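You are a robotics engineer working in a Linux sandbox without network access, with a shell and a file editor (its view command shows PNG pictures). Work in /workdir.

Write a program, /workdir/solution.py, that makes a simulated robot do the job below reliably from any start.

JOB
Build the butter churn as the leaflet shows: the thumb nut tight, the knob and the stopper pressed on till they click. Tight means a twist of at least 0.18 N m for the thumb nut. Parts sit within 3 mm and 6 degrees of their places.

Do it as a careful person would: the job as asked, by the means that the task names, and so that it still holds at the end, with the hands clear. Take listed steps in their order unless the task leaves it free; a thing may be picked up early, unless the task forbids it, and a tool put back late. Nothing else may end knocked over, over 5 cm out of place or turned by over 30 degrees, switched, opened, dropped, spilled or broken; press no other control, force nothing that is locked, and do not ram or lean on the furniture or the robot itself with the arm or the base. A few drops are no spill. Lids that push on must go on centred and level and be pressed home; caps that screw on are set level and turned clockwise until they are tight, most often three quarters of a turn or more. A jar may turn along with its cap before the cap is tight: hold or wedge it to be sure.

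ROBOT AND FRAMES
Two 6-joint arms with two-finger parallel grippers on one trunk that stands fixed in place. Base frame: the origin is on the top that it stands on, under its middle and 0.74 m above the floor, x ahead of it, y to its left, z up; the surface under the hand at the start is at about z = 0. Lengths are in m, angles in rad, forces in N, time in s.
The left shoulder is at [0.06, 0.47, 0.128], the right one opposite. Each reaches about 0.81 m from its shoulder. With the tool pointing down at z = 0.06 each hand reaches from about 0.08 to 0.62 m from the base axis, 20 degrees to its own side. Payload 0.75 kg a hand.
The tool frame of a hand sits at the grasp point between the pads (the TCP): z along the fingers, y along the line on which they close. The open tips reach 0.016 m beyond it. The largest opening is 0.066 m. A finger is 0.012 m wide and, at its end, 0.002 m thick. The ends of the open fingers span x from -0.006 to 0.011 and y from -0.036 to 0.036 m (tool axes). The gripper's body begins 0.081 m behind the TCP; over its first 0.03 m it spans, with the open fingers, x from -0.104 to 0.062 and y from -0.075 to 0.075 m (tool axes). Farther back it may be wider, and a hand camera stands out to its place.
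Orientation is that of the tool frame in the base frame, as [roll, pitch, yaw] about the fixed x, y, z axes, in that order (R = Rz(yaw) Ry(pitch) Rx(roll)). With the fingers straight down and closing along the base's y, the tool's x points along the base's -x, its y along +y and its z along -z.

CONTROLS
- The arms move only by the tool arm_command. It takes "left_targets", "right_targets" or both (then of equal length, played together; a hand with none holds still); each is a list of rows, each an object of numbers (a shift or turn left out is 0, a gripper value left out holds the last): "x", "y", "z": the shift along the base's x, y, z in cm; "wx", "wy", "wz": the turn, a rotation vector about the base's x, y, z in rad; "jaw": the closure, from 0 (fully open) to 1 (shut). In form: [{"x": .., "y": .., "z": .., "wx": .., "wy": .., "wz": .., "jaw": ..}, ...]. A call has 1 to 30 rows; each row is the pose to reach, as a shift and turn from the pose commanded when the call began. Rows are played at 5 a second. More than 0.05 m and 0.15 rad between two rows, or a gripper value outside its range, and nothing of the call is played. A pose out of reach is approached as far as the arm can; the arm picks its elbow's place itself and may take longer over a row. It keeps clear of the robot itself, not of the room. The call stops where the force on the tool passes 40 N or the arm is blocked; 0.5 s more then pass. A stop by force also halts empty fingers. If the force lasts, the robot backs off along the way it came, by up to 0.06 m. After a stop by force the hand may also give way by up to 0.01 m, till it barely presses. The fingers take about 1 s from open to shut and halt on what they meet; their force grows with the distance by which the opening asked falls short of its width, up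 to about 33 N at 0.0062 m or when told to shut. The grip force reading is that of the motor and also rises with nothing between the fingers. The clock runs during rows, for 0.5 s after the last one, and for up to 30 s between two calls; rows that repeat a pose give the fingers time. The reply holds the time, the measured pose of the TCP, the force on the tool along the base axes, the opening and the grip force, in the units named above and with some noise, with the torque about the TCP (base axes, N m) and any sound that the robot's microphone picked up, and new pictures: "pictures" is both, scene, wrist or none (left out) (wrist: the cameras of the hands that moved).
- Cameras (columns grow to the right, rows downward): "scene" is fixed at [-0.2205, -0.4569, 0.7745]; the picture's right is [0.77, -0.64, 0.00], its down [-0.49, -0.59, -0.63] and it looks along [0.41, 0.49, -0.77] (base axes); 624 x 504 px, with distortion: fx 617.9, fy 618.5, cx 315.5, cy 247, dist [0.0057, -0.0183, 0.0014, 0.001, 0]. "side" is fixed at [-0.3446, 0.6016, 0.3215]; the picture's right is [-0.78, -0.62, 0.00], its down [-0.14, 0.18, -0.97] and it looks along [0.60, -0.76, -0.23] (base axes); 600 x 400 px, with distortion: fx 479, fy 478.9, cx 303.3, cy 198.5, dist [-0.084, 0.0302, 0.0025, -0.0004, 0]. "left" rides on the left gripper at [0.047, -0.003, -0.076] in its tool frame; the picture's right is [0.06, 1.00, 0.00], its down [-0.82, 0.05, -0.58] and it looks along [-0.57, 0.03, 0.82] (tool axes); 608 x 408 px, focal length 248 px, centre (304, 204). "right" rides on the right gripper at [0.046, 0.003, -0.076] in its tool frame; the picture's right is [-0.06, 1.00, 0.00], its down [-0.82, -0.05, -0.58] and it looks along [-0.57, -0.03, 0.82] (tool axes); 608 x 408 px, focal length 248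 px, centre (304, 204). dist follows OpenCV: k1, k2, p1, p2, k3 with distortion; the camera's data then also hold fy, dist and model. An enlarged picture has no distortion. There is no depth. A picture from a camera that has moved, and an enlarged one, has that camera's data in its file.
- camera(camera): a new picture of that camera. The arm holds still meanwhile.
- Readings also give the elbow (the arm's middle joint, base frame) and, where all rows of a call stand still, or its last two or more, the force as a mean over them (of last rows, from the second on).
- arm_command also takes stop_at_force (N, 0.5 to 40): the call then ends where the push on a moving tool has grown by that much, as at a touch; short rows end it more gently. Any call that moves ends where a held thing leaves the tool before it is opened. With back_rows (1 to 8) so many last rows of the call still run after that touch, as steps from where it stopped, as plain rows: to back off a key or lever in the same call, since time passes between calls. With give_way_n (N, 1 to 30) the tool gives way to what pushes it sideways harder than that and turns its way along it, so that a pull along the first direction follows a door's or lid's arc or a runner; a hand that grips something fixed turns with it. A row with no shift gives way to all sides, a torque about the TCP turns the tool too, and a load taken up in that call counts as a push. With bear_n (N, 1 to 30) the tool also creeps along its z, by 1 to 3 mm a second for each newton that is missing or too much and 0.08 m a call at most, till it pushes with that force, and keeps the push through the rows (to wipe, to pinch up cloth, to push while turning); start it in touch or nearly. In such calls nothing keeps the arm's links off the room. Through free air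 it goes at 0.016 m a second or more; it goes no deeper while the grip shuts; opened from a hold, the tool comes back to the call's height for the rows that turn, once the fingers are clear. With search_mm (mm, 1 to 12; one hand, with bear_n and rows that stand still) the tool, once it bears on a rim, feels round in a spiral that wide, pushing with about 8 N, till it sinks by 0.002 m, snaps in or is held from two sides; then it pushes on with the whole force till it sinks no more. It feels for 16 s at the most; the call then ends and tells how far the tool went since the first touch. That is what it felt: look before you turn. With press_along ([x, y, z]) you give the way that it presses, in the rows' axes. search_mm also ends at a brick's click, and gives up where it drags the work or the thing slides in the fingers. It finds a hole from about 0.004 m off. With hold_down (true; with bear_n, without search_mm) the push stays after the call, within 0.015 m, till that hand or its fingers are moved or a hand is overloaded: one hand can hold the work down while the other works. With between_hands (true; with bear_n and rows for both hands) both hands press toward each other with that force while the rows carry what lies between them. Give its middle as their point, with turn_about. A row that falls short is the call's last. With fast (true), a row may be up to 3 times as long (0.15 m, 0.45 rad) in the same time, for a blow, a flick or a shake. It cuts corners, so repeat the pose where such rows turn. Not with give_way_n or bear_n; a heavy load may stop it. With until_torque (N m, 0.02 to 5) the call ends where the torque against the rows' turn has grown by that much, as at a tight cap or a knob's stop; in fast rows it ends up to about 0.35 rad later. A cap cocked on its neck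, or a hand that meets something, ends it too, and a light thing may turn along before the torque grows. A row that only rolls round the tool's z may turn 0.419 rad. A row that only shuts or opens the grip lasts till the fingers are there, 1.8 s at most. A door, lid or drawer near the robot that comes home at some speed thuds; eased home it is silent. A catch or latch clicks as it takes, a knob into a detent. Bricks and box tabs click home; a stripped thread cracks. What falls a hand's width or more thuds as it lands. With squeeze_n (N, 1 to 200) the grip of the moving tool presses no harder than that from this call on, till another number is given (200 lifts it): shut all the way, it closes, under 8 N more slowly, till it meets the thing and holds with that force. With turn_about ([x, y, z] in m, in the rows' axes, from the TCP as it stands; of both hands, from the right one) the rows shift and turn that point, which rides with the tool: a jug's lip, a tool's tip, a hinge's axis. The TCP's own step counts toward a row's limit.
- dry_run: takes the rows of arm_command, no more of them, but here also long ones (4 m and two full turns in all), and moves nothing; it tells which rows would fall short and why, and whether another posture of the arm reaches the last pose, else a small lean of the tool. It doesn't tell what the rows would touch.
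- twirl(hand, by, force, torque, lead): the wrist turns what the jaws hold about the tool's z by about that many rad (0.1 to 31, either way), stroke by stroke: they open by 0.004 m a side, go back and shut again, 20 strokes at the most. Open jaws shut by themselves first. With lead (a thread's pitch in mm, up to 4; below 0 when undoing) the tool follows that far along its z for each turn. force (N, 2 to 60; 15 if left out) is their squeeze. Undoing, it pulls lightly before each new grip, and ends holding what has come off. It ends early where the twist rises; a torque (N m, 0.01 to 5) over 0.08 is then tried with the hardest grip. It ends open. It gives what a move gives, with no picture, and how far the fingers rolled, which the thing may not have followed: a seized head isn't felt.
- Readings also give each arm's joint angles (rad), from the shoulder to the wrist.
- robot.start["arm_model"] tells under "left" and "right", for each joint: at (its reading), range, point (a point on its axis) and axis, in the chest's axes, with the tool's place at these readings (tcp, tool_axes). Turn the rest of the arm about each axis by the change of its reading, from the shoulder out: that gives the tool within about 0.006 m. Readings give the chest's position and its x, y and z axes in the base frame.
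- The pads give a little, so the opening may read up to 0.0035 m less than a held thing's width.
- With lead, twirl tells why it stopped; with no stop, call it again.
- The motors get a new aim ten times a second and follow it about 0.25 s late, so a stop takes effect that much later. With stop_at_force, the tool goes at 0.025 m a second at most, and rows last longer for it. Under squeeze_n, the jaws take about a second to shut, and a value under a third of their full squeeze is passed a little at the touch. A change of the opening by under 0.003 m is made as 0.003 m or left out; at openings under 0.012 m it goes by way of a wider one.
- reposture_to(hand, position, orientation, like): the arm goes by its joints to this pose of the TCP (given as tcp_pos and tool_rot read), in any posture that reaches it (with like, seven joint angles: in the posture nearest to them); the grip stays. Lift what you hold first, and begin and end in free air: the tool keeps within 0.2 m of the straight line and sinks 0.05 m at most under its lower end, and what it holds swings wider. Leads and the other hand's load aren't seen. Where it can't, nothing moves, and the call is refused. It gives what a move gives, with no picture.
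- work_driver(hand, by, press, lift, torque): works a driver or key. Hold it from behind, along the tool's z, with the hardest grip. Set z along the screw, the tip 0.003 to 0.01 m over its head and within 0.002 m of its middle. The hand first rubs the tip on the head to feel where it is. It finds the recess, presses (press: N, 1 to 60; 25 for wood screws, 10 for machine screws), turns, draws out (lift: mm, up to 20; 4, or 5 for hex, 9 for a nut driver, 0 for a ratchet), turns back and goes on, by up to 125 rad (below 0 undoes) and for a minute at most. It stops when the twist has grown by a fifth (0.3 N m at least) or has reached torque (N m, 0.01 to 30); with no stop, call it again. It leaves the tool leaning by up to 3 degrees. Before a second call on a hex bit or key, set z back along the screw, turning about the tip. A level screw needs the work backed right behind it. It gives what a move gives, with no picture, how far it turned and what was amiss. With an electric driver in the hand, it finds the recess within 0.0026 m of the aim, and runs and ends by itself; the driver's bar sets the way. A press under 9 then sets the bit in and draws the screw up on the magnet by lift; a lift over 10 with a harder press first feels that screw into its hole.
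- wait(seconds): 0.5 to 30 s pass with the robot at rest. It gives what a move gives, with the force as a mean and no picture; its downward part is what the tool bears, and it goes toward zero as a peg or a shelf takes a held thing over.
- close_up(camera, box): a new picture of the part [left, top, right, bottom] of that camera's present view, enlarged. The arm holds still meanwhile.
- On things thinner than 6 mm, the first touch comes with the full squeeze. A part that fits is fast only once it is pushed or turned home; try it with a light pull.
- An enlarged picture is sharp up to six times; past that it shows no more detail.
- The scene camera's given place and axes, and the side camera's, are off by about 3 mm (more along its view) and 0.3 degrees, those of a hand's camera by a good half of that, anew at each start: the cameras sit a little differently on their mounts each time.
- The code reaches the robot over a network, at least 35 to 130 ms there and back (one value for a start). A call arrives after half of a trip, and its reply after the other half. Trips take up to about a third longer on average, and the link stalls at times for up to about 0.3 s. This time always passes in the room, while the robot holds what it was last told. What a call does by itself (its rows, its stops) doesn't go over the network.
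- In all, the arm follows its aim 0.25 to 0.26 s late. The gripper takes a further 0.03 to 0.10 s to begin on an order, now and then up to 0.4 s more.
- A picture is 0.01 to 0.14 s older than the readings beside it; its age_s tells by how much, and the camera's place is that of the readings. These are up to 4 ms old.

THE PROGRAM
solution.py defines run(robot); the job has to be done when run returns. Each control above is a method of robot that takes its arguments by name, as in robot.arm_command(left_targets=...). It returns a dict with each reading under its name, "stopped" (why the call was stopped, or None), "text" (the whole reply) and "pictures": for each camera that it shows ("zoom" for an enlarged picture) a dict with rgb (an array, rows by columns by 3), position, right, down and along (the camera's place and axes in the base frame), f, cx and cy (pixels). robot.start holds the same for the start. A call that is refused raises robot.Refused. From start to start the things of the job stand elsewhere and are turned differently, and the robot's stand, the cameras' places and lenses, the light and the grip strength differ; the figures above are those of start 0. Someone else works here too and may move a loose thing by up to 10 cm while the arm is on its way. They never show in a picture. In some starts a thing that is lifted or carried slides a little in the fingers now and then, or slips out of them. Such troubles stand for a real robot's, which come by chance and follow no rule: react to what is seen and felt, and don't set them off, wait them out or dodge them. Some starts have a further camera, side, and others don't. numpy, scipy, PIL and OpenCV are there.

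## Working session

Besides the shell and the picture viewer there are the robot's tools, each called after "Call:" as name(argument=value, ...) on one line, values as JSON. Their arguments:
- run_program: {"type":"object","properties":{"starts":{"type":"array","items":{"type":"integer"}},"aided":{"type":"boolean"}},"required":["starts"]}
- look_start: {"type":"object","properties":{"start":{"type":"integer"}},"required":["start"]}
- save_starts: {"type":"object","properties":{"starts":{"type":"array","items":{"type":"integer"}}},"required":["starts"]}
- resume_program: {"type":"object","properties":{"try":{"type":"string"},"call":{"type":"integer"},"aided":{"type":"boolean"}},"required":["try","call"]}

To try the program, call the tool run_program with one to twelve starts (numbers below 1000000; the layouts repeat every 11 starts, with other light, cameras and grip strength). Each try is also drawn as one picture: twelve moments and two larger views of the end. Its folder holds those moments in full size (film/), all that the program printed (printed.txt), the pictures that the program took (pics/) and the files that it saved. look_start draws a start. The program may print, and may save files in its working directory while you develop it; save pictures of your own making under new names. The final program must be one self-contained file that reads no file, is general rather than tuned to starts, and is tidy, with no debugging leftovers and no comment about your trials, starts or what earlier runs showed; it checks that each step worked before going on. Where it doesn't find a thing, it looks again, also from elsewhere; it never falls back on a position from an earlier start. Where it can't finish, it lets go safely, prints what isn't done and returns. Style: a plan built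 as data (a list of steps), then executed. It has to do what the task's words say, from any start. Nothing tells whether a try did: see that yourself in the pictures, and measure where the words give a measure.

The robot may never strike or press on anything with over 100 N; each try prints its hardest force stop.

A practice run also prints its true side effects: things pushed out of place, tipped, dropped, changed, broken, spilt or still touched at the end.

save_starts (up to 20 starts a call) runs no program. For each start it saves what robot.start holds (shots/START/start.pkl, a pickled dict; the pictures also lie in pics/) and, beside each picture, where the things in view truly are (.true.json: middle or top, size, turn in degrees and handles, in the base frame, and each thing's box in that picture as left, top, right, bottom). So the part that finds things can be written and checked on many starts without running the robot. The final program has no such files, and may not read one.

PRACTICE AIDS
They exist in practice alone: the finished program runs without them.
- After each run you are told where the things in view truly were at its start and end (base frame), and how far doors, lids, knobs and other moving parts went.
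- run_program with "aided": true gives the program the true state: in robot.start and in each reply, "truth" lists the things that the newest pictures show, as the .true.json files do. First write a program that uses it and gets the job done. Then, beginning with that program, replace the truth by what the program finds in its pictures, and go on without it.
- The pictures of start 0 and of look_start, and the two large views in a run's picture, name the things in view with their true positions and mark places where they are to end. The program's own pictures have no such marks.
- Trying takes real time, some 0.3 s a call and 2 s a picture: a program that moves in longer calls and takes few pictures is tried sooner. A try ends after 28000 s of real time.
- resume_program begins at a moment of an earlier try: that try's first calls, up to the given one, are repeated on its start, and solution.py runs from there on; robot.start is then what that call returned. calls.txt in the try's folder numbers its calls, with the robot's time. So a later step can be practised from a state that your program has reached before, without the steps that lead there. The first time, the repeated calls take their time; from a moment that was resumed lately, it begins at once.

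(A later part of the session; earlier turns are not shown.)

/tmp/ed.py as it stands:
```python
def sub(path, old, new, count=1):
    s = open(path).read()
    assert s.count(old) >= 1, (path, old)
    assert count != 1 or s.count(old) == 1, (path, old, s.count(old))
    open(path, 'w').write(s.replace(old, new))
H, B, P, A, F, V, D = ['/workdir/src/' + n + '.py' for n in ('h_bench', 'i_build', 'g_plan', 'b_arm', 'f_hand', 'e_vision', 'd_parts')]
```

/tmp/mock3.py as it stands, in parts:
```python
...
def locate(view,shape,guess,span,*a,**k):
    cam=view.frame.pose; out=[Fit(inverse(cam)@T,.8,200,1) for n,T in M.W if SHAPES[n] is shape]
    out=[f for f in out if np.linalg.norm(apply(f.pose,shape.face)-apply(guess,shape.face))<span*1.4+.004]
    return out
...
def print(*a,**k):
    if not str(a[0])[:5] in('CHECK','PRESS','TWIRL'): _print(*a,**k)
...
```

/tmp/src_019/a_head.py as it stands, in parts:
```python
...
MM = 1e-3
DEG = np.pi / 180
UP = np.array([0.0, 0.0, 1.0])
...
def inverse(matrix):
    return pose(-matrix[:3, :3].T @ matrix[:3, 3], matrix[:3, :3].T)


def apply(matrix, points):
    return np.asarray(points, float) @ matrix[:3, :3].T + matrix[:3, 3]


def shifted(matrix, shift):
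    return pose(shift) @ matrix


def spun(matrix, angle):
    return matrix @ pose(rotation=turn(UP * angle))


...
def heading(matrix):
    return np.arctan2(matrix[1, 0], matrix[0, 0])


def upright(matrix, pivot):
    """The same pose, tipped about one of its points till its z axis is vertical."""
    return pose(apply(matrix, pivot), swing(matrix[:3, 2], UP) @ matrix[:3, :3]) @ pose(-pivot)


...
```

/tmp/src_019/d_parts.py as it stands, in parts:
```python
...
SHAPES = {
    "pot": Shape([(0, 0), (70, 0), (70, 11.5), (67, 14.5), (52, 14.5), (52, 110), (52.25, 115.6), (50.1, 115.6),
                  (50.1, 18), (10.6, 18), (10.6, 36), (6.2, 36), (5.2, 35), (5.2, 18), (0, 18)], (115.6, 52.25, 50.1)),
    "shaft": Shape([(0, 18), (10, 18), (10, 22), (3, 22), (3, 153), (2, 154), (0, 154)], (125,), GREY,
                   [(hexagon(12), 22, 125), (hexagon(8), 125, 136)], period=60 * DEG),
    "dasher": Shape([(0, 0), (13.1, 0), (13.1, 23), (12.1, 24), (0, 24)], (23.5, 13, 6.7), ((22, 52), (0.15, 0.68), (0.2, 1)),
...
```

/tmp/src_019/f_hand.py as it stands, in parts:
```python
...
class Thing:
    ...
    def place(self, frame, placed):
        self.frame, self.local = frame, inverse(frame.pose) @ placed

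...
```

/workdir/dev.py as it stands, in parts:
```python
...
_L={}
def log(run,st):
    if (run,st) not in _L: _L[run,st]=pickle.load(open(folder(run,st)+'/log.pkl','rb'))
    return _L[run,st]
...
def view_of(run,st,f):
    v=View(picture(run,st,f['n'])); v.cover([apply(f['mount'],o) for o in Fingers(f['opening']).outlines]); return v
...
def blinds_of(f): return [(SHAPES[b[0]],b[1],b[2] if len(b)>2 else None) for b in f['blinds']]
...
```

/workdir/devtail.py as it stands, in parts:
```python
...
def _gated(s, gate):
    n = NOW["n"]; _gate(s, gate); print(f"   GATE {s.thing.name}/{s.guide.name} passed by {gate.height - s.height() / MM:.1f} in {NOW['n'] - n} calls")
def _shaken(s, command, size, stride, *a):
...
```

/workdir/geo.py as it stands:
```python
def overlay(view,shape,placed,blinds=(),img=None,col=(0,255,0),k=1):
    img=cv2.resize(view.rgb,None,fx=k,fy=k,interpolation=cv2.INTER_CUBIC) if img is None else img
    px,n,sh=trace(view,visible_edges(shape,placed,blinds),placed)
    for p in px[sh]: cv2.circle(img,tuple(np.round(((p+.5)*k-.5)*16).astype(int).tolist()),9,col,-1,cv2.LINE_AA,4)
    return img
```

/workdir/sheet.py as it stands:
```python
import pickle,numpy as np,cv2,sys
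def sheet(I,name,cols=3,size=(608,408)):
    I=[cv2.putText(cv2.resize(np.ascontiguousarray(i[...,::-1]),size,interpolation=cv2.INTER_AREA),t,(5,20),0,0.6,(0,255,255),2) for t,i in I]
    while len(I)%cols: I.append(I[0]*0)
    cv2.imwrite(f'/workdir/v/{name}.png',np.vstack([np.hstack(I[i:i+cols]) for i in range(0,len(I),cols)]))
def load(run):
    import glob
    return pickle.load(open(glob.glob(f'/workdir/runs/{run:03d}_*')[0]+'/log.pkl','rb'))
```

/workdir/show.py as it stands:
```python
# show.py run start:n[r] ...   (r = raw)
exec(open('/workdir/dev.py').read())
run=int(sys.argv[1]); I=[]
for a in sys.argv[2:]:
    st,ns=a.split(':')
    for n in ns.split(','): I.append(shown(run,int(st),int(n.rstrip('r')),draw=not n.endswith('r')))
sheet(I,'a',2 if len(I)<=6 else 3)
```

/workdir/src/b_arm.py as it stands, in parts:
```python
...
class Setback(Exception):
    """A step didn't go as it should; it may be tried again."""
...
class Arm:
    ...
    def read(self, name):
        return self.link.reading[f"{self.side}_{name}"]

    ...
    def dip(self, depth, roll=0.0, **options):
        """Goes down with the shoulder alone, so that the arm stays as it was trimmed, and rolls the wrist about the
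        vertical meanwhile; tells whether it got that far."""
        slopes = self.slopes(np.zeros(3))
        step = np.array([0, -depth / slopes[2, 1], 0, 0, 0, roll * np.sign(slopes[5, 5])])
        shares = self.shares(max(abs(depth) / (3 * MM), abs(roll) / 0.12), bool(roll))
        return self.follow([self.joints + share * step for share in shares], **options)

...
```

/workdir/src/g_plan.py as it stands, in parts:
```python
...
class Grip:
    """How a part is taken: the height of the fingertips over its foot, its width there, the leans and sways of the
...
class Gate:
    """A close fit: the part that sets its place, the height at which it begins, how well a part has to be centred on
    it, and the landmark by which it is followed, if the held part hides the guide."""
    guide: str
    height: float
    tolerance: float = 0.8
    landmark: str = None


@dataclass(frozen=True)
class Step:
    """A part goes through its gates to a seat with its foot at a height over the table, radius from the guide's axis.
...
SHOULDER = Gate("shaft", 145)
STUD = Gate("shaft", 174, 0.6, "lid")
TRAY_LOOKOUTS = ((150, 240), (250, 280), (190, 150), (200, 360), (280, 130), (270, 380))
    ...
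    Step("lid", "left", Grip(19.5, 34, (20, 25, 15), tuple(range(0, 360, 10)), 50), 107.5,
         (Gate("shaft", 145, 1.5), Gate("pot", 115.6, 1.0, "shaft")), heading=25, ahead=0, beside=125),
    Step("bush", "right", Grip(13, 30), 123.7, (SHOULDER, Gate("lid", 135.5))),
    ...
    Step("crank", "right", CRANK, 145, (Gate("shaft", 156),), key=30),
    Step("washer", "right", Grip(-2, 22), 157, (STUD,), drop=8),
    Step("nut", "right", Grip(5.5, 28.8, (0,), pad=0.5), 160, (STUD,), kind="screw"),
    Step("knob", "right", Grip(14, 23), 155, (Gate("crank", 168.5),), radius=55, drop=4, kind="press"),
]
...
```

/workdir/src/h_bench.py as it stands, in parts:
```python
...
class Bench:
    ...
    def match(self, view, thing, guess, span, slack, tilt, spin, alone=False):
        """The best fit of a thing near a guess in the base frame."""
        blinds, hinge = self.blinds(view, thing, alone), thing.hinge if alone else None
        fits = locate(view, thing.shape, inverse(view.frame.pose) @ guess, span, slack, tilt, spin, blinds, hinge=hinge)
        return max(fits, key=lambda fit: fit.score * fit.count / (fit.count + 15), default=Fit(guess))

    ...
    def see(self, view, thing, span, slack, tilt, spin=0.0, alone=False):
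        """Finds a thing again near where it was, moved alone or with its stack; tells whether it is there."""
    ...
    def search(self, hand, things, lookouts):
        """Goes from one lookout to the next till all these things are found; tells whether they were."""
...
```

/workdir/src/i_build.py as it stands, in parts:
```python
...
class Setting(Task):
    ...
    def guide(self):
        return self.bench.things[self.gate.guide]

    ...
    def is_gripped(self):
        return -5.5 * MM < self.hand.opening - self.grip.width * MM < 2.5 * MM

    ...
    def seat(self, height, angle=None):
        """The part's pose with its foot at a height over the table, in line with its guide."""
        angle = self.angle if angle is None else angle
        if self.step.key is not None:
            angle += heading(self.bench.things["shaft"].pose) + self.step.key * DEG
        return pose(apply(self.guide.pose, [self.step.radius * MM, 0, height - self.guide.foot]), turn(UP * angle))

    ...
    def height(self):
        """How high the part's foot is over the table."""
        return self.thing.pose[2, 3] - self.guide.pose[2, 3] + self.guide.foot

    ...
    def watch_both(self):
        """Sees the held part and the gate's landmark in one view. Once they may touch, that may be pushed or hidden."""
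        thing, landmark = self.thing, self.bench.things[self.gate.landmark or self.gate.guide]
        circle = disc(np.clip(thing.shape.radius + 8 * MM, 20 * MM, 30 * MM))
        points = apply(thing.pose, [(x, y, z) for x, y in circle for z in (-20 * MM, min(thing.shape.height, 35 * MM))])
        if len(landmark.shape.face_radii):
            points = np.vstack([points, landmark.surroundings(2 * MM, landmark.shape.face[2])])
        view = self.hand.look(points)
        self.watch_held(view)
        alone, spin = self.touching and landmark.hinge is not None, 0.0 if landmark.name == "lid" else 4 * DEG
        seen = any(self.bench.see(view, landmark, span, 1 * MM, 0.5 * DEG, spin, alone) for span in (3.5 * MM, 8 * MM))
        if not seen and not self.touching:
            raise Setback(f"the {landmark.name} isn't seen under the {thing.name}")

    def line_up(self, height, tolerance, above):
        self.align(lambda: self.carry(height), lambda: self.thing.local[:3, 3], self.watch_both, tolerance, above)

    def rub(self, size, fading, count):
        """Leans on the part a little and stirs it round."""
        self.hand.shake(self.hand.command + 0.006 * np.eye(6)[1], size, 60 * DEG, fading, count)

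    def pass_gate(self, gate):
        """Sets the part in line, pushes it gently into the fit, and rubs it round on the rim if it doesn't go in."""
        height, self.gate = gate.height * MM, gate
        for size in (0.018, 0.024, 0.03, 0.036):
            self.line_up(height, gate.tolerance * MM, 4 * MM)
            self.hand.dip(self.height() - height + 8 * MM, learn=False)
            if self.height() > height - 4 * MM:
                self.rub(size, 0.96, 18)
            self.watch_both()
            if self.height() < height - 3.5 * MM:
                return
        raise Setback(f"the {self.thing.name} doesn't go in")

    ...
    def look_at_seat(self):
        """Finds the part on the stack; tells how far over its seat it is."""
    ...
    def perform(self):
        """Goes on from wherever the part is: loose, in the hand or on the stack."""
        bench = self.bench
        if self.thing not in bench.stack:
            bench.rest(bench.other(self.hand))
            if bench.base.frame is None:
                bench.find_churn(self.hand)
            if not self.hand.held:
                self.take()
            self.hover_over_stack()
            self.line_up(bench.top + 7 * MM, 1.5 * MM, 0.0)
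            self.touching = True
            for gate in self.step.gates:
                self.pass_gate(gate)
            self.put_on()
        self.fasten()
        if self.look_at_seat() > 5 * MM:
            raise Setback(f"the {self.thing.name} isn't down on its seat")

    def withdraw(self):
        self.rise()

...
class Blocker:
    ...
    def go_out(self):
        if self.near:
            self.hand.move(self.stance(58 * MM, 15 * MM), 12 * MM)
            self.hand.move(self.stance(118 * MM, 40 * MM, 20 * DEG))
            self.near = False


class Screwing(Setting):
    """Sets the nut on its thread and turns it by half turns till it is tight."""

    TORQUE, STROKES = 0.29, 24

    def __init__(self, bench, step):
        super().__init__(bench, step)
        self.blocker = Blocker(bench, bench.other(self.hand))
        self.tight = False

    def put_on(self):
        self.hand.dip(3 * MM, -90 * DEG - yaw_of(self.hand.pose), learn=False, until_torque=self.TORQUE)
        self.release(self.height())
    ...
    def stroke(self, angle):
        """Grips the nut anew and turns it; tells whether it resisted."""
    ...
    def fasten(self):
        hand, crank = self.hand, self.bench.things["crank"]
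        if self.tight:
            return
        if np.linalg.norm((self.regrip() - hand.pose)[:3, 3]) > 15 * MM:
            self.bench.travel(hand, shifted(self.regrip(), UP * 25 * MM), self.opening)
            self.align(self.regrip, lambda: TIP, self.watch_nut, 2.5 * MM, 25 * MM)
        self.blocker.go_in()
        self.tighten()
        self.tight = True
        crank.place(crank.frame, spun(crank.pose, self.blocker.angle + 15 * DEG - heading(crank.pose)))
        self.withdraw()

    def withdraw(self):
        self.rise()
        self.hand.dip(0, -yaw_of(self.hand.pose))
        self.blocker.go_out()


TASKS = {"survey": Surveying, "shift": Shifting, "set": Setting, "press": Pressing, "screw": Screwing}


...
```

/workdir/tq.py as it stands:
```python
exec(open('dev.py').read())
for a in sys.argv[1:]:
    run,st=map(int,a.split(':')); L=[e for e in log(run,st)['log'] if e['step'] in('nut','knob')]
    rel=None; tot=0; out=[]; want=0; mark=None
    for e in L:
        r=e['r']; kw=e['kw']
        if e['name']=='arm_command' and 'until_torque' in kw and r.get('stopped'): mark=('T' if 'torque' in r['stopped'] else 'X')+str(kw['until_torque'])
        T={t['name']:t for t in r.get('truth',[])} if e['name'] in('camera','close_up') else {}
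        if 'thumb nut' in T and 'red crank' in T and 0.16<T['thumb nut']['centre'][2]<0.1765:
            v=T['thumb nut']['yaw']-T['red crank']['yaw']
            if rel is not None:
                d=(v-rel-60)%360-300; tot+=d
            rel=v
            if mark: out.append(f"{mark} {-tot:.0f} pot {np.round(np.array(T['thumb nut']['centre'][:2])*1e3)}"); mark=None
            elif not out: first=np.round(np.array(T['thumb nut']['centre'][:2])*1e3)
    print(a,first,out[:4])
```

View /workdir/v/a.png

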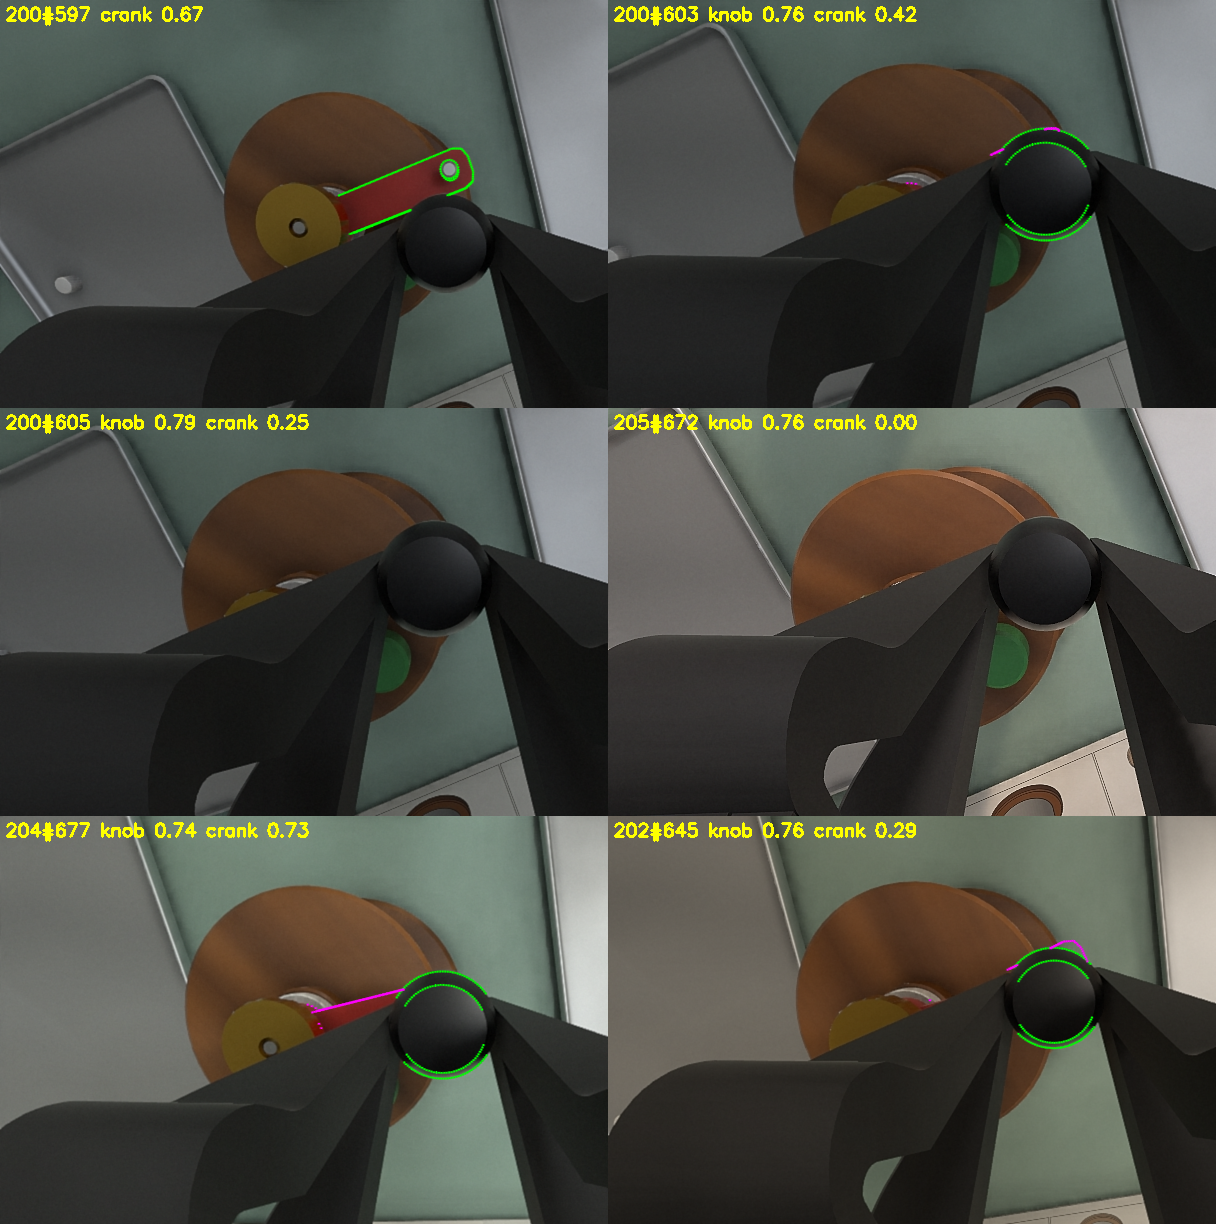

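```bash
cd /workdir && sed -n '/#645 crank s8/,/SETBACK/p' runs/020_start202/debug.txt | cut -c1-150; echo ---201; sed -n '/== washer/,$p' runs/020_start201/debug.txt | awk '/SETBACK/{n++} {print} n==2{exit}' | cut -c1-150 | tail -n +8
```

```text
     #645 crank s8 0.29/43 NO d [ 1.3  5.9 -0. ] err [1 3 1] tilt 2/0.0 yaw 11
   align tol 0.8 miss [-0.4  0.1] above 0.9 rot [ 0.7 -0.9  0.1]
    dip 8.9 -> 3.4 dq [ 0  7  1  3 -2  0]
    RUB sank 1.5
     #648 held knob s2 0.78/152 d [-0.2  0.1  0.3] err [ 6 -5  0] tilt 1/1.1
     #648 crank s4 0.23/72 NO d [-3.5  3.3 -0. ] err [-2 -1  2] tilt 2/0.0 yaw 5
     #648 crank s8 0.70/9 NO d [-1.1  7.4  0. ] err [-1  3  2] tilt 2/0.0 yaw 7
   GATE knob/crank passed by 3.7 in 20 calls
   #649 SOUND thud
     #651 knob s8 0.15/244 NO d [ 7.2 -2.8 -0.9] err [ 29 -69 166] tilt 119/0.3
SETBACK knob #651: the knob isn't seen on the churn
---201
   align tol 2.5 miss [ 1.4 -0.5] above -1.0 rot [-0.4 -0.2 -0.3]
    trim [-0.3 -0. ] -> [-0.3 -0. ] in 0
     #513 washer s5 0.81/465 d [-0.2 -0.  -0.5] err [-4  2 -1] tilt 0/0.3
   align tol 1.2 miss [-0.4  0.3] above -0.2 rot [-0.2  0.2 -0.1]
     #516 held washer s2 0.86/373 d [-0.2 -0.2  0.3] err [-4  2  0] tilt 0/0.3
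     #516 held washer s6 0.87/369 d [-0.2 -0.2  0.4] err [-4  2  0] tilt 0/0.8
     #521 lid s25 0.63/203 d [-0.7 -0.1 -0.2] err [-7  2 -2] tilt 0/1.7 yaw -3
     #521 lid s2 0.63/204 d [-0.  0. -0.] err [-7  2 -2] tilt 0/1.7 yaw -3
     #522 shaft s3 0.72/156 d [ 0.7 -0.4  0.1] err [-6  3 -2] tilt 1/0.5 yaw -3
    dip -1.8 -> -4.5 dq [  0 -11   2   0  -2  -1]
    dip 2.7 -> 1.4 dq [ 0  0  5  0 -6 -4]
    trim [ 1.7 -0.7] -> [0.3 0.9] in 1
     #529 held washer s2 0.68/363 d [-0.   0.   0.2] err [-7  3 -2] tilt 1/0.6
     #529 held washer s6 0.67/366 d [-0.   0.   0.1] err [-7  3 -2] tilt 1/1.6
     #529 lid s4 0.74/284 d [ 0.1  0.6 -0.3] err [-7  2 -3] tilt 0/0.2 yaw -3
   align tol 1.5 miss [0.6 1. ] above 0.8 rot [-0.1  0.6 -0. ]
    dip 3.8 -> 0.3 dq [ 0 -1  3 -1 -4 -1]
    dip 3.5 -> 4.5 dq [ 0  9  2  1 -4  1]
    trim [-0.1 -0.3] -> [-0.1 -0.3] in 0
     #532 held washer s2 0.63/363 d [-0.  -0.   0.1] err [-7  3 -2] tilt 1/0.5
     #532 lid s4 0.74/284 d [ 0.1  0.1 -0.2] err [-7  2 -3] tilt 0/0.3 yaw -3
   align tol 0.6 miss [-0.2 -0.6] above 3.1 rot [0.2 0.5 0.1]
    dip 11.1 -> 4.1 dq [ 0  8  2  5 -4  0]
   #534 STOPPED stopped in row 4 (right hand): the held thing left the tool; the commanded pose is now the measured one
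    RUB sank 10.0
SETBACK washer #535: the washer has slipped out
     #544 lid s4 0.76/363 d [-1.   0.1 -1. ] err [-7  2 -3] tilt 0/0.2 yaw -62
     #545 lid s25 0.75/365 d [0. 0. 0.] err [-7  2 -3] tilt 0/0.2 yaw -62
     #545 lid s2 0.75/365 d [0. 0. 0.] err [-7  2 -3] tilt 0/0.2 yaw -62
     #546 shaft s3 0.65/123 d [ 1.4 -0.6  0.2] err [-7  1 -2] tilt 1/0.3 yaw 3
== washer #546 t 721.6 offsets [ 0.   0.2 -0.   1.6  0.9  0.1]
     #548 washer s8 0.51/429 d [-1.5 -0.4  8.8] err [-6 -2 -2] tilt 89/0.8
CHECK washer [-1.5 -0.4  8.7]
SETBACK washer #548: the washer isn't down on its seat
```

```bash
cd /workdir && echo ---209; sed -n '/== crank/,/== washer/p' runs/020_start209/debug.txt | grep -v "s6 0\.[0-4]" | cut -c1-170 | head -44; echo ---211;  sed -n '/== crank/,/== washer/p' runs/020_start211/debug.txt | grep -v "s6 " | cut -c1-150 | tail -26
```

```text
---209
== crank #384 t 492.9 offsets [-0.  -0.1  0.1 -0.1  0.7 -0.2]
     #392 crank s20 0.71/444 d [ 0.6 -1.6 -1.8] err [-3 -4 -1] tilt 0/1.2 yaw -0
     #392 crank s2 0.71/440 d [-0.  -0.  -0.3] err [-3 -4 -1] tilt 0/1.5 yaw -0
    dip -3.5 -> -5.4 dq [  0 -25   1  -1  -1   0]
    dip 1.9 -> 1.8 dq [-1  7  2  3 -2 -5]
    trim [-1.8  1.7] -> [-0.5 -0.8] in 1
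     #397 crank s5 0.69/450 d [ 0.3 -0.1  0.5] err [-2 -4  0] tilt 0/0.8 yaw -0
   align tol 2.5 miss [ 0.2 -0.9] above 0.3 rot [-0.7 -0.1 -0.3]
    trim [0.1 1.5] -> [ 0.2 -0.4] in 2
     #401 crank s5 0.69/453 d [ 0.5 -0.5 -0.1] err [-2 -4 -1] tilt 0/0.9 yaw -0
   align tol 1.2 miss [ 1.1 -0.3] above -0.4 rot [-0.1 -0.   0.2]
     #404 held crank s2 0.20/340 NO d [-0.5  2.  -0.4] err [-10  -5  -1] tilt 4/0.7 yaw -18
     #404 held crank s6 0.68/411 d [-0.5  2.2 -1.4] err [-2 -3 -2] tilt 4/2.8 yaw -0
     #404 held crank s6 0.68/406 d [-0.6  2.2  3.4] err [-2 -3 -2] tilt 4/2.8 yaw -0
     #404 held crank s6 0.68/404 d [-0.6  2.2  8.2] err [-2 -3 -2] tilt 4/2.7 yaw -0
     #404 held crank s6 0.68/402 d [-0.6  2.2 13. ] err [-2 -3 -2] tilt 4/2.7 yaw -0
   #408 STOPPED stopped in row 6 (right hand): the held thing left the tool; the commanded pose is now the measured one
SETBACK crank #408: the right arm fell short: stopped in row 6 (right hand): the held thing left the tool; the commanded pose is now the measured one
== crank #410 t 526.6 offsets [-0.  -0.1 -0.  -0.1  0.8 -0.2]
== survey right #411
     #415 nut s4 0.75/260 d [-0.2  0.3  3.3] err [-3 -1  1] tilt 0/1.1
     #416 crank s4 0.65/487 d [-0.3  0.1 -0.4] err [-2 -3  3] tilt 0/2.2 yaw 0
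     #417 knob s4 0.79/244 d [-0.3 -0.2  0.4] err [-4 -1  1] tilt 0/0.6
     #418 washer s4 0.66/474 d [ 0.4 -0.5  0.2] err [-4  0  0] tilt 0/0.5
     #423 crank s20 0.71/382 d [ 1.  -1.  -1.9] err [-2 -4  0] tilt 0/0.4 yaw -0
     #423 crank s2 0.71/384 d [-0.   0.  -0.4] err [-2 -4  0] tilt 0/0.3 yaw -0
    trim [0.3 0.3] -> [0.3 0.3] in 0
     #425 crank s5 0.67/380 d [ 0.2 -0.1 -0.4] err [-1 -4  0] tilt 0/0.4 yaw -0
   align tol 2.5 miss [0.9 0.4] above 1.0 rot [-0.1  0.4 -0.7]
    trim [0.1 0. ] -> [0.1 0. ] in 0
     #427 crank s5 0.68/377 d [ 0.3  0.1 -0.2] err [-1 -4 -1] tilt 0/0.5 yaw -0
   align tol 1.2 miss [0.6 0.4] above 0.3 rot [ 0.2 -0.3  0.1]
     #430 held crank s2 0.69/263 d [-0.  -0.  -0.7] err [-1 -3 -2] tilt 0/0.4 yaw 0
     #430 held crank s6 0.70/264 d [-0.   0.1 -1.3] err [-1 -3 -2] tilt 0/1.1 yaw 0
     #430 held crank s6 0.71/264 d [-0.1  0.1  3.6] err [-1 -3 -2] tilt 0/1.3 yaw 0
     #430 held crank s6 0.71/263 d [-0.   0.1  8.4] err [-1 -3 -2] tilt 0/1.4 yaw 0
     #430 held crank s6 0.72/268 d [-0.   0.1 13.3] err [-1 -3 -2] tilt 0/1.4 yaw 0
     #435 lid s25 0.82/274 d [-8.  -3.7 -1. ] err [-2 -1 -3] tilt 0/0.5 yaw 1
     #435 lid s2 0.83/274 d [ 0. -0.  0.] err [-2 -1 -3] tilt 0/0.6 yaw 1
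     #436 shaft s3 0.57/356 d [-1.3 -0.7  0.1] err [-2 -1 -2] tilt 0/0.5 yaw 0
    dip -2.3 -> -2.1 dq [-1 -5  2  4  1 -3]
    trim [-0.1 -0.3] -> [-0.1 -0.3] in 0
     #441 held crank s2 0.75/193 d [ 0.  -0.2  0.7] err [-2 -1 -1] tilt 1/0.2 yaw -0
     #441 shaft s4 0.62/206 d [0.2 0.1 0.2] err [-2 -1 -2] tilt 0/0.6 yaw -2
---211
    dip 3.8 -> 3.7 dq [ 1  7  2 -2 -2  2]
    trim [-0.1 -0.4] -> [-0.1 -0.4] in 0
     #492 held crank s2 0.63/258 d [ 0.1 -0.   0. ] err [ 4 -4 -1] tilt 2/0.1 yaw -1
     #492 shaft s4 0.68/136 d [-0.1 -0.   0. ] err [ 3 -2 -2] tilt 0/0.4 yaw 2
   align tol 0.8 miss [-0.4 -1.1] above 4.4 rot [-0.  -0.1  5.1]
    trim [-0.4 -1.1] -> [0.3 0.1] in 2
     #495 held crank s2 0.63/258 d [-0. -0.  0.] err [ 3 -4 -1] tilt 1/1.5 yaw -1
     #495 shaft s4 0.65/137 d [-0.1 -0.3  0. ] err [ 3 -2 -2] tilt 0/0.2 yaw 2
   align tol 0.8 miss [ 0.2 -0.7] above 3.5 rot [-1.   1.1 -0.3]
    dip 11.5 -> 11.7 dq [ 1 26  0 -2 -1  2]
     #497 held crank s2 0.58/258 d [ 0.1 -0.  -0. ] err [ 4 -3 -1] tilt 1/0.4 yaw -1
     #497 shaft s4 0.63/143 d [-0.1  1.2 -0.3] err [ 3 -2 -2] tilt 1/0.4 yaw -3
   GATE crank/shaft passed by 7.6 in 8 calls
   lower to 146.0 -> 145.4 F [6.1, 11.2, 2.2]
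     #501 crank s8 0.57/416 d [-0.9  1.4  5.4] err [2 0 4] tilt 6/2.8 yaw -0
CHECK crank [-0.9  1.4  5.4]
SETBACK crank #501: the crank isn't down on its seat
     #507 lid s4 0.68/396 d [-0.5  0.6 -1.4] err [ 3 -3 -3] tilt 0/0.2 yaw -79
     #508 lid s25 0.68/387 d [-0.  -0.   0.1] err [ 3 -3 -2] tilt 0/0.2 yaw -79
     #508 lid s2 0.68/387 d [0. 0. 0.] err [ 3 -3 -2] tilt 0/0.2 yaw -79
     #509 shaft s3 0.46/174 d [ 0.2 -1.1  0. ] err [ 3 -3 -2] tilt 0/0.2 yaw -2
== crank #509 t 685.9 offsets [-0.   0.   0.3 -1.8 -0.3  1.2]
     #511 crank s8 0.56/447 d [-0.5 -0.6 -1.6] err [ 2 -4  3] tilt 6/2.2 yaw -2
CHECK crank [-0.5 -0.6  4.1]
   stance [10. 18.  5.] place yaw 1
== washer #511 t 695.6 offsets [-0.   0.   0.3 -1.8 -0.3  1.2]
```

```bash
cd /workdir && cat > gs.py <<'EOF'
import sys,glob,re,collections
S=collections.defaultdict(list)
for run in sys.argv[1:]:
    for f in sorted(glob.glob(f'runs/{int(run):03d}_start*/debug.txt')):
        rubs=[];dips=[]
        for l in open(f):
            if l.startswith('==') or 'lower to' in l: rubs=[];dips=[]
            m=re.search(r'dip ([\d.]+) -> ([-\d.]+)',l)
            if m and float(m[1])>8: dips.append(float(m[1])-float(m[2]))
            m=re.search(r'RUB sank (\S+)',l)
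            if m: rubs.append(m[1])
            m=re.search(r'GATE (.*) passed by (\S+) in (\d+)',l)
            if m: S[m[1]].append(f"{float(m[2]):.0f}"+('('+','.join(rubs)+')' if rubs else '')); rubs=[];dips=[]
for k,v in S.items(): print(k,len(v),' '.join(v))
EOF
python3 gs.py 19 20; python3 show.py 20 201:522,532r 201:548 211:501
```

```text
shaft/pot 25 8 8 7 5 5(2.2) 11 6 6 6 7 8 7 7 8 9 6 8 6 8 9 5 10 7 9(5.8) 9
lower dasher/shaft 24 6 4 8(4.9) 10 7 6 7 7 9(6.7) 9(8.5) 4(1.6) 9(5.5) 7 5 8(0.1) 13(10.5) 7 10 6 6 7(0.6) 8 11(7.2) 11(0.0)
spacer/shaft 23 8 7 6 8 8 9 7 9 6 8 4 10 8 4 5 9 7 4 8 11 5 8 6
upper dasher/shaft 23 6 9 8(0.6,0.3) 9 7 9 5 6 7 7(6.8) 5 10(5.9) 6(0.2) 8 5(0.5) 8 9 8 6 6 9 8 16(0.0,0.3,0.1,13.8)
lid/shaft 26 7 6 7 7 10 8 8 14 7 8 6 8 6 6 9(5.8) 10 8 7 10 6 8 4 6 11 8 10
lid/pot 26 9(7.2) 8(5.6) 5 4(3.1) 7 7 6 6 7 5(0.1,4.7) 7(5.0) 9 6 7(7.0) 6 6(1.9) 8 6(6.3) 5 5(4.8) 6 9 9 9 7 7
bush/shaft 26 7 8 8 9 8 9(5.4) 6 6 8 6 8 9 9 7 9 7 7 6 9 9 7 10 9 8 8 9
bush/lid 26 6 8 9 8 9 8(8.2) 8 7 7 5 7 7 7 7 8 7 5 9 7 10 6 7 8 9 8 9
stopper/lid 21 9 8 9 5 6 7 7 9 6 7 9(6.6) 9(6.5) 9 9 7 6 9 9(7.4) 9 8 9(8.2)
crank/shaft 21 9 10 9 7 10 10 8 7 8 6 8 10 7 6 6 9 7 7 7 9(5.3) 8
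washer/shaft 20 6 6 10 8 9 7 6 8 4 7 9 9 8 9 7 8 9 7 7 6
nut/shaft 20 7 7 7 7 7 7 7 7 6 7 7 7 7 7 7 7 7 7 7 7
knob/crank 2 4(0.5,1.5) 7
```

View /workdir/v/a.png

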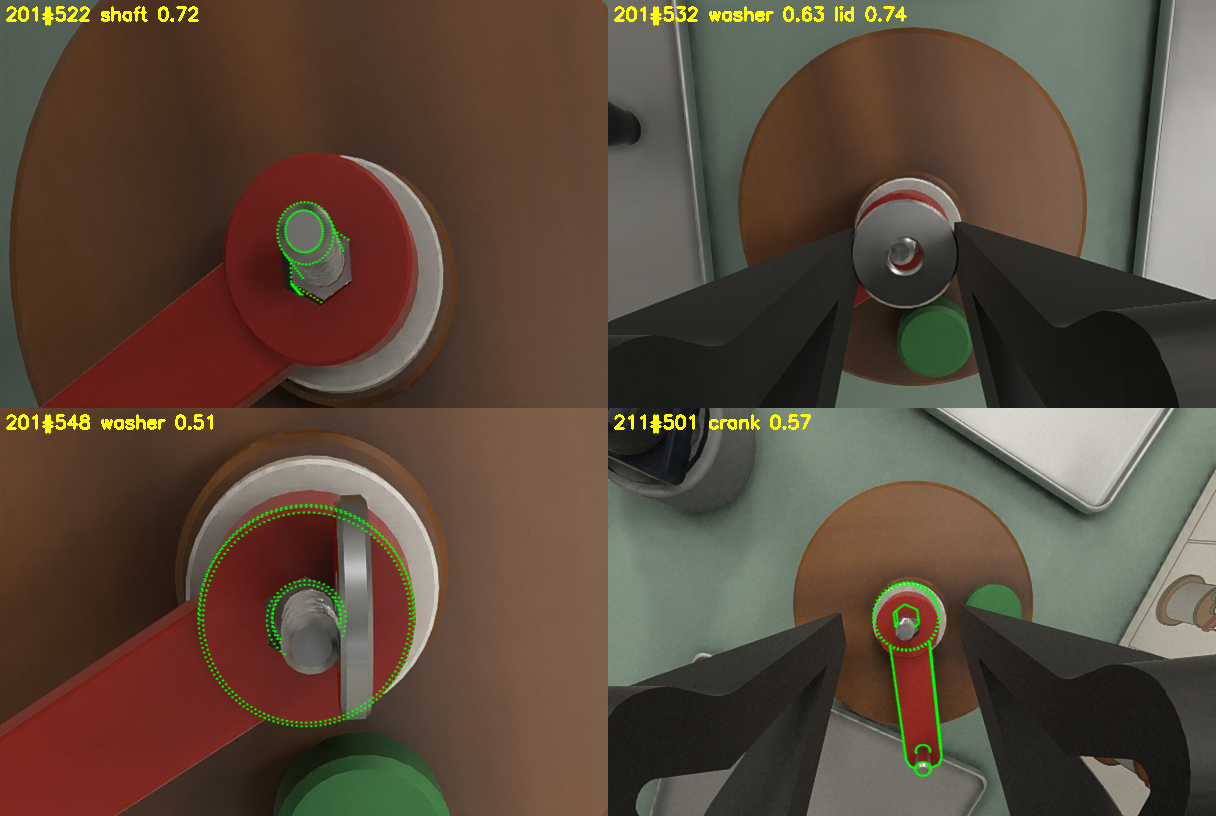

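```bash
cd /workdir && python3 - <<'EOF'
import glob,re,collections,numpy as np
S=collections.defaultdict(list)
for f in sorted(glob.glob('runs/0[12][90]_start[12][01]?/debug.txt')):
    for l in open(f):
        m=re.match(r'CHECK (.*) \[(.*)\]',l)
        if m: S[m[1]].append([float(v) for v in m[2].split()])
for k,v in S.items():
    v=np.array(v); print(k,len(v),'lat',np.sort(np.round(np.hypot(v[:,0],v[:,1]),1))[-4:],'z',np.sort(v[:,2])[[0,1,len(v)//2,-3,-2,-1]])
EOF
cat > /tmp/st.py <<'EOF'
exec(open('/workdir/dev.py').read())
for run,sts in ((19,range(100,108)),(20,range(200,212))):
  for st in sts:
    F=log(run,st)['fits']; out=[]
    sh=[f for f in F if f['name']=='shaft' and f['step']=='washer']
    if not sh: continue
    S=sh[0]['cam']@sh[0]['pose']; lid0=[f for f in F if f['name']=='lid' and f['step']=='washer' and f['n']<=sh[0]['n']][-1]; L0=apply(lid0['cam']@lid0['pose'],SHAPES['lid'].face)
    for f in [f for f in F if f['name']=='lid' and f['step']=='washer' and f['n']>sh[0]['n'] and f['args'][0]<4*MM]:
        w=[g for g in F if g['n']==f['n'] and g['name']=='washer']
        if not w: continue
        w=w[0]; v=view_of(run,st,f); cam=f['cam']
        G=shifted(upright(S,SHAPES['shaft'].face),apply(cam@f['pose'],SHAPES['lid'].face)-L0)
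        bl=blinds_of(sh[0]); bl=[(s,inverse(cam)@shifted(sh[0]['cam']@p,apply(cam@f['pose'],SHAPES['lid'].face)-L0),None) for s,p,a in bl if s is not SHAPES['washer']]+[(SHAPES['washer'],w['pose'],None)]
        fits=locate(v,SHAPES['shaft'],inverse(cam)@G,2*MM,1*MM,0.5*DEG,0,bl); b=max(fits,key=lambda fit: fit.score*fit.count/(fit.count+15))
        tip=UP*154*MM; d=(apply(cam@b.pose,tip)-apply(G,tip))/MM; h=(apply(cam@w['pose'],[0,0,0])-apply(G,tip))/MM
        out.append(f"#{f['n']} h{h[2]:.0f} {b.score:.2f}/{b.count} {np.round(d[:2],1)}")
    print(st,' | '.join(out)); _L.clear()
EOF
python3 /tmp/st.py
```

```text
shaft 24 lat [1.  1.1 1.2 1.3] z [-2.3 -2.2 -1.5 -1.2 -1.2 -1.2]
lower dasher 24 lat [0.9 1.9 2.1 2.7] z [-2.1 -2.  -1.7 -1.3 -1.2 -0.9]
spacer 23 lat [0.9 0.9 1.  1.1] z [-0.4 -0.3  0.4  0.7  0.8  0.9]
upper dasher 22 lat [0.9 1.2 4.4 6.6] z [-3.1 -2.5 -1.7 -1.1 -1.1 -0.3]
lid 22 lat [2.8 3.3 3.3 3.4] z [-3.4 -2.9 -1.2  1.2  1.3  1.7]
bush 21 lat [1.  1.2 1.5 2.1] z [0.9 1.  1.5 1.7 1.7 2. ]
stopper 42 lat [2.3 2.6 3.  3.4] z [-0.8 -0.8  0.6  1.3  1.6  2.1]
crank 22 lat [2.3 2.4 2.5 2.7] z [0.4 0.4 1.5 2.4 4.1 5.4]
washer 24 lat [1.7 1.8 1.9 2.1] z [-4.5  0.5  0.9 10.  10.  10.5]
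nut 11 lat [4.5 4.9 5.  5. ] z [0.8 0.9 1.  1.1 1.3 1.6]
100 #640 h8 0.87/66 [ 0.3 -0.2] | #643 h5 0.83/98 [ 0.3 -0. ] | #645 h-6 0.62/99 [0.5 0.9]
101 #401 h7 0.79/71 [0.1 0.3] | #404 h4 0.74/84 [0.2 0.3] | #406 h-6 0.62/96 [1. 1.]
102 #483 h7 0.83/65 [0.1 0.2] | #488 h4 0.80/101 [0.  0.3] | #492 h5 0.85/95 [0.1 0.3] | #496 h6 0.81/79 [0.2 0.3] | #498 h-10 0.65/114 [1.4 1.3]
103 #503 h7 0.60/83 [ 0.4 -0.3] | #506 h4 0.62/104 [ 0.4 -0.5] | #508 h-8 0.54/98 [ 0.7 -0. ]
104 #441 h9 0.87/63 [0.1 0.3] | #446 h7 0.83/103 [0.2 0.3] | #449 h2 0.84/94 [0.1 0.4] | #451 h-10 0.59/97 [0.7 1.4]
105 #446 h7 0.69/83 [0.2 0.3] | #451 h5 0.83/86 [0.3 0.2] | #455 h6 0.64/83 [0.3 0.2] | #457 h3 0.76/99 [0.3 0.3] | #459 h-10 0.57/97 [0.4 0.8]
106 #428 h7 0.68/80 [ 0.4 -0.1] | #433 h6 0.71/87 [ 0.4 -0.1] | #435 h-6 0.38/98 [0.4 0.1]
107 #457 h10 0.79/84 [ 0.3 -0.2] | #460 h5 0.76/88 [ 0.4 -0.3] | #462 h6 0.84/91 [ 0.4 -0.3] | #464 h4 0.72/101 [ 0.4 -0.3] | #466 h-9 0.56/97 [1.  0.9]
200 #405 h8 0.83/85 [0.4 0.1] | #409 h4 0.75/97 [0.4 0.1] | #411 h-7 0.59/96 [1.  1.1]
201 #529 h8 0.84/95 [ 0.3 -0.4] | #532 h3 0.65/87 [ 0.3 -0.5]
202 #419 h8 0.75/60 [-0.1 -0.9] | #422 h3 0.65/66 [ 0.  -0.9] | #424 h2 0.66/77 [-0.  -0.9] | #426 h-9 0.61/96 [0.7 1.1]
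203 #614 h7 0.73/85 [0.3 0. ] | #620 h3 0.81/82 [0.3 0. ] | #622 h4 0.87/85 [ 0.3 -0. ] | #624 h-9 0.58/97 [0.6 0.3]
204 #478 h5 0.71/82 [ 0.4 -0. ] | #482 h5 0.78/98 [ 0.5 -0.1] | #484 h-9 0.54/113 [0.6 0.1]
205 #460 h7 0.76/99 [0.3 0.1] | #466 h3 0.80/85 [0.3 0.1] | #468 h-9 0.57/96 [0.7 0.5]
206 #423 h8 0.82/88 [0.3 0.2] | #425 h3 0.76/100 [0.4 0.2] | #427 h-7 0.59/96 [-0.2  0.8]
207 #467 h7 0.75/85 [-0.1  0. ] | #473 h5 0.83/79 [-0.1  0.1] | #475 h-8 0.60/96 [0.9 1.2]
208 #492 h9 0.82/87 [-0.1 -0.2] | #497 h2 0.85/88 [-0.1 -0.2] | #499 h-9 0.62/96 [0.4 1.2]
209 #475 h8 0.80/101 [-0.1  0. ] | #481 h3 0.71/101 [-0.  0.] | #483 h1 0.70/89 [ 0. -0.] | #486 h3 0.84/95 [ 0. -0.] | #488 h-7 0.52/96 [0.3 0.4]
210 #460 h8 0.72/88 [0. 0.] | #466 h5 0.80/85 [ 0. -0.] | #468 h-7 0.65/108 [0.3 0.1]
211 #538 h8 0.76/87 [ 0.3 -0. ] | #542 h5 0.83/92 [ 0.3 -0.1] | #544 h-6 0.58/97 [ 0.3 -0.2]Traceback (most recent call last):
  File "<stdin>", line 8, in <module>
IndexError: index -3 is out of bounds for axis 0 with size 2
```

```bash
cd /workdir && python3 - <<'EOF'
exec(open('/tmp/ed.py').read())
sub(P, '''    """A close fit: the part that sets its place, the height at which it begins, how well a part has to be centred on
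    it, and the landmark by which it is followed, if the held part hides the guide."""
    guide: str
    height: float
    tolerance: float = 0.8
    landmark: str = None
''', '''    """A close fit: the part that sets its place, the height at which it begins, how well a part has to be centred on
    it and how deep it goes before it counts as in. If the held part hides much of the guide, the stack is followed
    by a landmark, and the guide itself only if enough of it peeps out."""
    guide: str
    height: float
    tolerance: float = 0.8
    depth: float = 3.5
    landmark: str = None
    peeps: bool = False
''')
sub(P, 'STUD = Gate("shaft", 174, 0.6, "lid")', 'STUD = Gate("shaft", 174, 0.6, landmark="lid")\nPIN = Gate("crank", 168.5, depth=6.5, landmark="lid", peeps=True)')
sub(P, 'Gate("pot", 115.6, 1.0, "shaft")', 'Gate("pot", 115.6, 1.0, landmark="shaft")')
sub(P, 'Step("washer", "right", Grip(-2, 22), 157, (STUD,), drop=8)', 'Step("washer", "right", Grip(-2, 22, squeeze=33), 157, (replace(STUD, peeps=True),), drop=8)')
sub(P, '155, (Gate("crank", 168.5),), radius', '155, (PIN,), radius')
sub(B, '''            raise Setback(f"the {landmark.name} isn't seen under the {thing.name}")
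''', '''            raise Setback(f"the {landmark.name} isn't seen under the {thing.name}")
        if self.gate.peeps:
            self.bench.see(view, self.guide, 2 * MM, 1 * MM, 0.5 * DEG, 12 * DEG, alone=True)
''')
sub(B, '''        height, self.gate = gate.height * MM, gate
        for size in (0.018, 0.024, 0.03, 0.036):
            self.line_up(height, gate.tolerance * MM, 4 * MM)
            self.hand.dip(self.height() - height + 8 * MM, learn=False)
            if self.height() > height - 4 * MM:
                self.rub(size, 0.96, 18)
            self.watch_both()
            if self.height() < height - 3.5 * MM:
                return
''', '''        inside, self.gate = (gate.height - gate.depth) * MM, gate
        for size in (0.018, 0.024, 0.03, 0.036):
            self.line_up(gate.height * MM, gate.tolerance * MM, 4 * MM)
            self.hand.dip(self.height() - inside + 4.5 * MM, learn=False)
            if self.height() > inside - 0.5 * MM and self.is_gripped():
                self.rub(size, 0.96, 18)
            self.watch_both()
            if self.height() < inside and np.linalg.norm((self.thing.pose - self.seat(inside))[:2, 3]) < 5 * MM:
                return
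''')
sub(B, "if self.look_at_seat() > 5 * MM:", "if self.look_at_seat() > 6 * MM:")
sub(B, '''        crank.place(crank.frame, spun(crank.pose, self.blocker.angle + 15 * DEG - heading(crank.pose)))
        self.withdraw()
''', '''        self.blocker.go_out()
        self.stroke(self.CRANK_HEADING - self.blocker.angle - 15 * DEG)
        crank.place(crank.frame, spun(crank.pose, self.CRANK_HEADING - heading(crank.pose)))
        self.withdraw()
''')
sub(B, '''    """Sets the nut on its thread and turns it by half turns till it is tight."""

    TORQUE, STROKES = 0.29, 24
''', '''    """Sets the nut on its thread and turns it by half turns till it is tight. Then it turns the freed crank on, by the
    nut, to where its pin is easy to reach and to see."""

    TORQUE, STROKES, CRANK_HEADING = 0.29, 24, -35 * DEG
''')
sub('/workdir/devtail.py', '''passed by {gate.height - s.height() / MM:.1f} in''', '''passed by {gate.height - s.height() / MM:.1f} lat {np.linalg.norm((s.thing.pose - s.seat(0))[:2, 3]) / MM:.1f} in''')
sub('/workdir/gs.py', r"passed by (\S+) in (\d+)", r"passed by (\S+) (?:lat (\S+) )?in")
sub('/workdir/gs.py', '''f"{float(m[2]):.0f}"+''', '''f"{float(m[2]):.0f}"+(f"L{m[3]}" if m[3] and float(m[3])>2.5 else '')+''')
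EOF
for s in 200 202 203 204 205 206 207 208 209 210 211; do grep -E "TWIRL|STOPPED" runs/020_start$s/debug.txt | tail -4 | grep -B1 -A1 STOPPED | sed 's/the commanded pose.*//; s/\[(.nut.*//' | tr '\n' ' ' | sed 's/  */ /g; s/stopped in//g; s/(right hand)://g' | cut -c1-330; echo; done; python3 tq.py 20:200 20:202 20:203 20:204 20:205 20:206 20:207 20:208 20:209 20:210 20:211
```

```text
TWIRL False yaw -89 h 161.5 z 179.7 L [0.2026, 0.0077, 0.1454] #568 STOPPED  row 17  the torque grew by the amount asked; TWIRL True yaw -11 h 161.0 z 179.9 L [0.2075, 0.0088, 0.1458] 

TWIRL False yaw -91 h 161.6 z 180.1 L [0.1988, 0.0014, 0.1427] #586 STOPPED  row 19  the torque grew by the amount asked; TWIRL True yaw -16 h 161.1 z 183.0 L [0.2034, 0.0022, 0.1429] 

TWIRL False yaw -90 h 161.6 z 181.0 L [0.222, 0.0069, 0.1633] #765 STOPPED  row 29  the torque grew by the amount asked; TWIRL True yaw -84 h 161.2 z 179.1 L [0.2263, 0.0076, 0.164] 

TWIRL False yaw -90 h 161.6 z 180.9 L [0.2105, 0.0054, 0.1554] #639 STOPPED  row 13  the torque grew by the amount asked; TWIRL True yaw 27 h 160.9 z 181.5 L [0.214, 0.0066, 0.1555] 

TWIRL False yaw -91 h 161.6 z 176.6 L [0.2258, -0.0041, 0.1539] #637 STOPPED  row 14  the torque grew by the amount asked; TWIRL True yaw 13 h 160.9 z 181.3 L [0.2286, -0.0031, 0.1535] 

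TWIRL False yaw -90 h 161.4 z 179.1 L [0.2046, 0.0077, 0.1491] #565 STOPPED  row 20  the torque grew by the amount asked; TWIRL True yaw -26 h 160.9 z 180.0 L [0.2097, 0.0088, 0.1493] 

TWIRL False yaw -90 h 161.3 z 177.3 L [0.2034, -0.0057, 0.1464] #621 STOPPED  row 14  the torque grew by the amount asked; TWIRL True yaw 15 h 160.8 z 180.5 L [0.2076, -0.0048, 0.1467] 

TWIRL False yaw -90 h 161.5 z 178.3 L [0.2328, 0.0277, 0.1438] #633 STOPPED  row 12  the torque grew by the amount asked; TWIRL True yaw 27 h 160.8 z 177.5 L [0.2361, 0.0285, 0.1443] 

TWIRL False yaw -89 h 161.4 z 180.3 L [0.2282, 0.021, 0.1548] #642 STOPPED  row 28  the torque grew by the amount asked; TWIRL True yaw -82 h 160.9 z 178.7 L [0.2357, 0.0226, 0.1551] 

TWIRL False yaw -90 h 161.6 z 175.8 L [0.2151, 0.0121, 0.1474] #637 STOPPED  row 18  the torque grew by the amount asked; TWIRL True yaw -11 h 161.0 z 179.0 L [0.2204, 0.0134, 0.1479] 

TWIRL False yaw -89 h 161.5 z 181.3 L [0.2024, 0.0076, 0.1465] #713 STOPPED  row 14  the torque grew by the amount asked; TWIRL True yaw 11 h 161.1 z 180.6 L [0.2068, 0.0082, 0.147] 

20:200 [199. -41.] ['T0.29 2287 pot [199. -40.]']
20:202 [193. -46.] ['T0.29 2314 pot [194. -45.]']
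20:203 [197. -43.] ['T0.29 1590 pot [198. -41.]', 'T0.29 2292 pot [199. -43.]']
20:204 [193. -45.] ['T0.29 2274 pot [191. -44.]']
20:205 [212. -52.] ['T0.29 2282 pot [212. -52.]']
20:206 [200. -40.] ['T0.29 2315 pot [199. -38.]']
20:207 [195. -48.] ['T0.29 2272 pot [195. -48.]']
20:208 [224. -23.] ['T0.29 2266 pot [224. -21.]']
20:209 [204. -26.] ['T0.29 2333 pot [201. -28.]']
20:210 [203. -37.] ['T0.29 2291 pot [203. -36.]']
20:211 [199. -41.] ['T0.29 2269 pot [198. -40.]']
```

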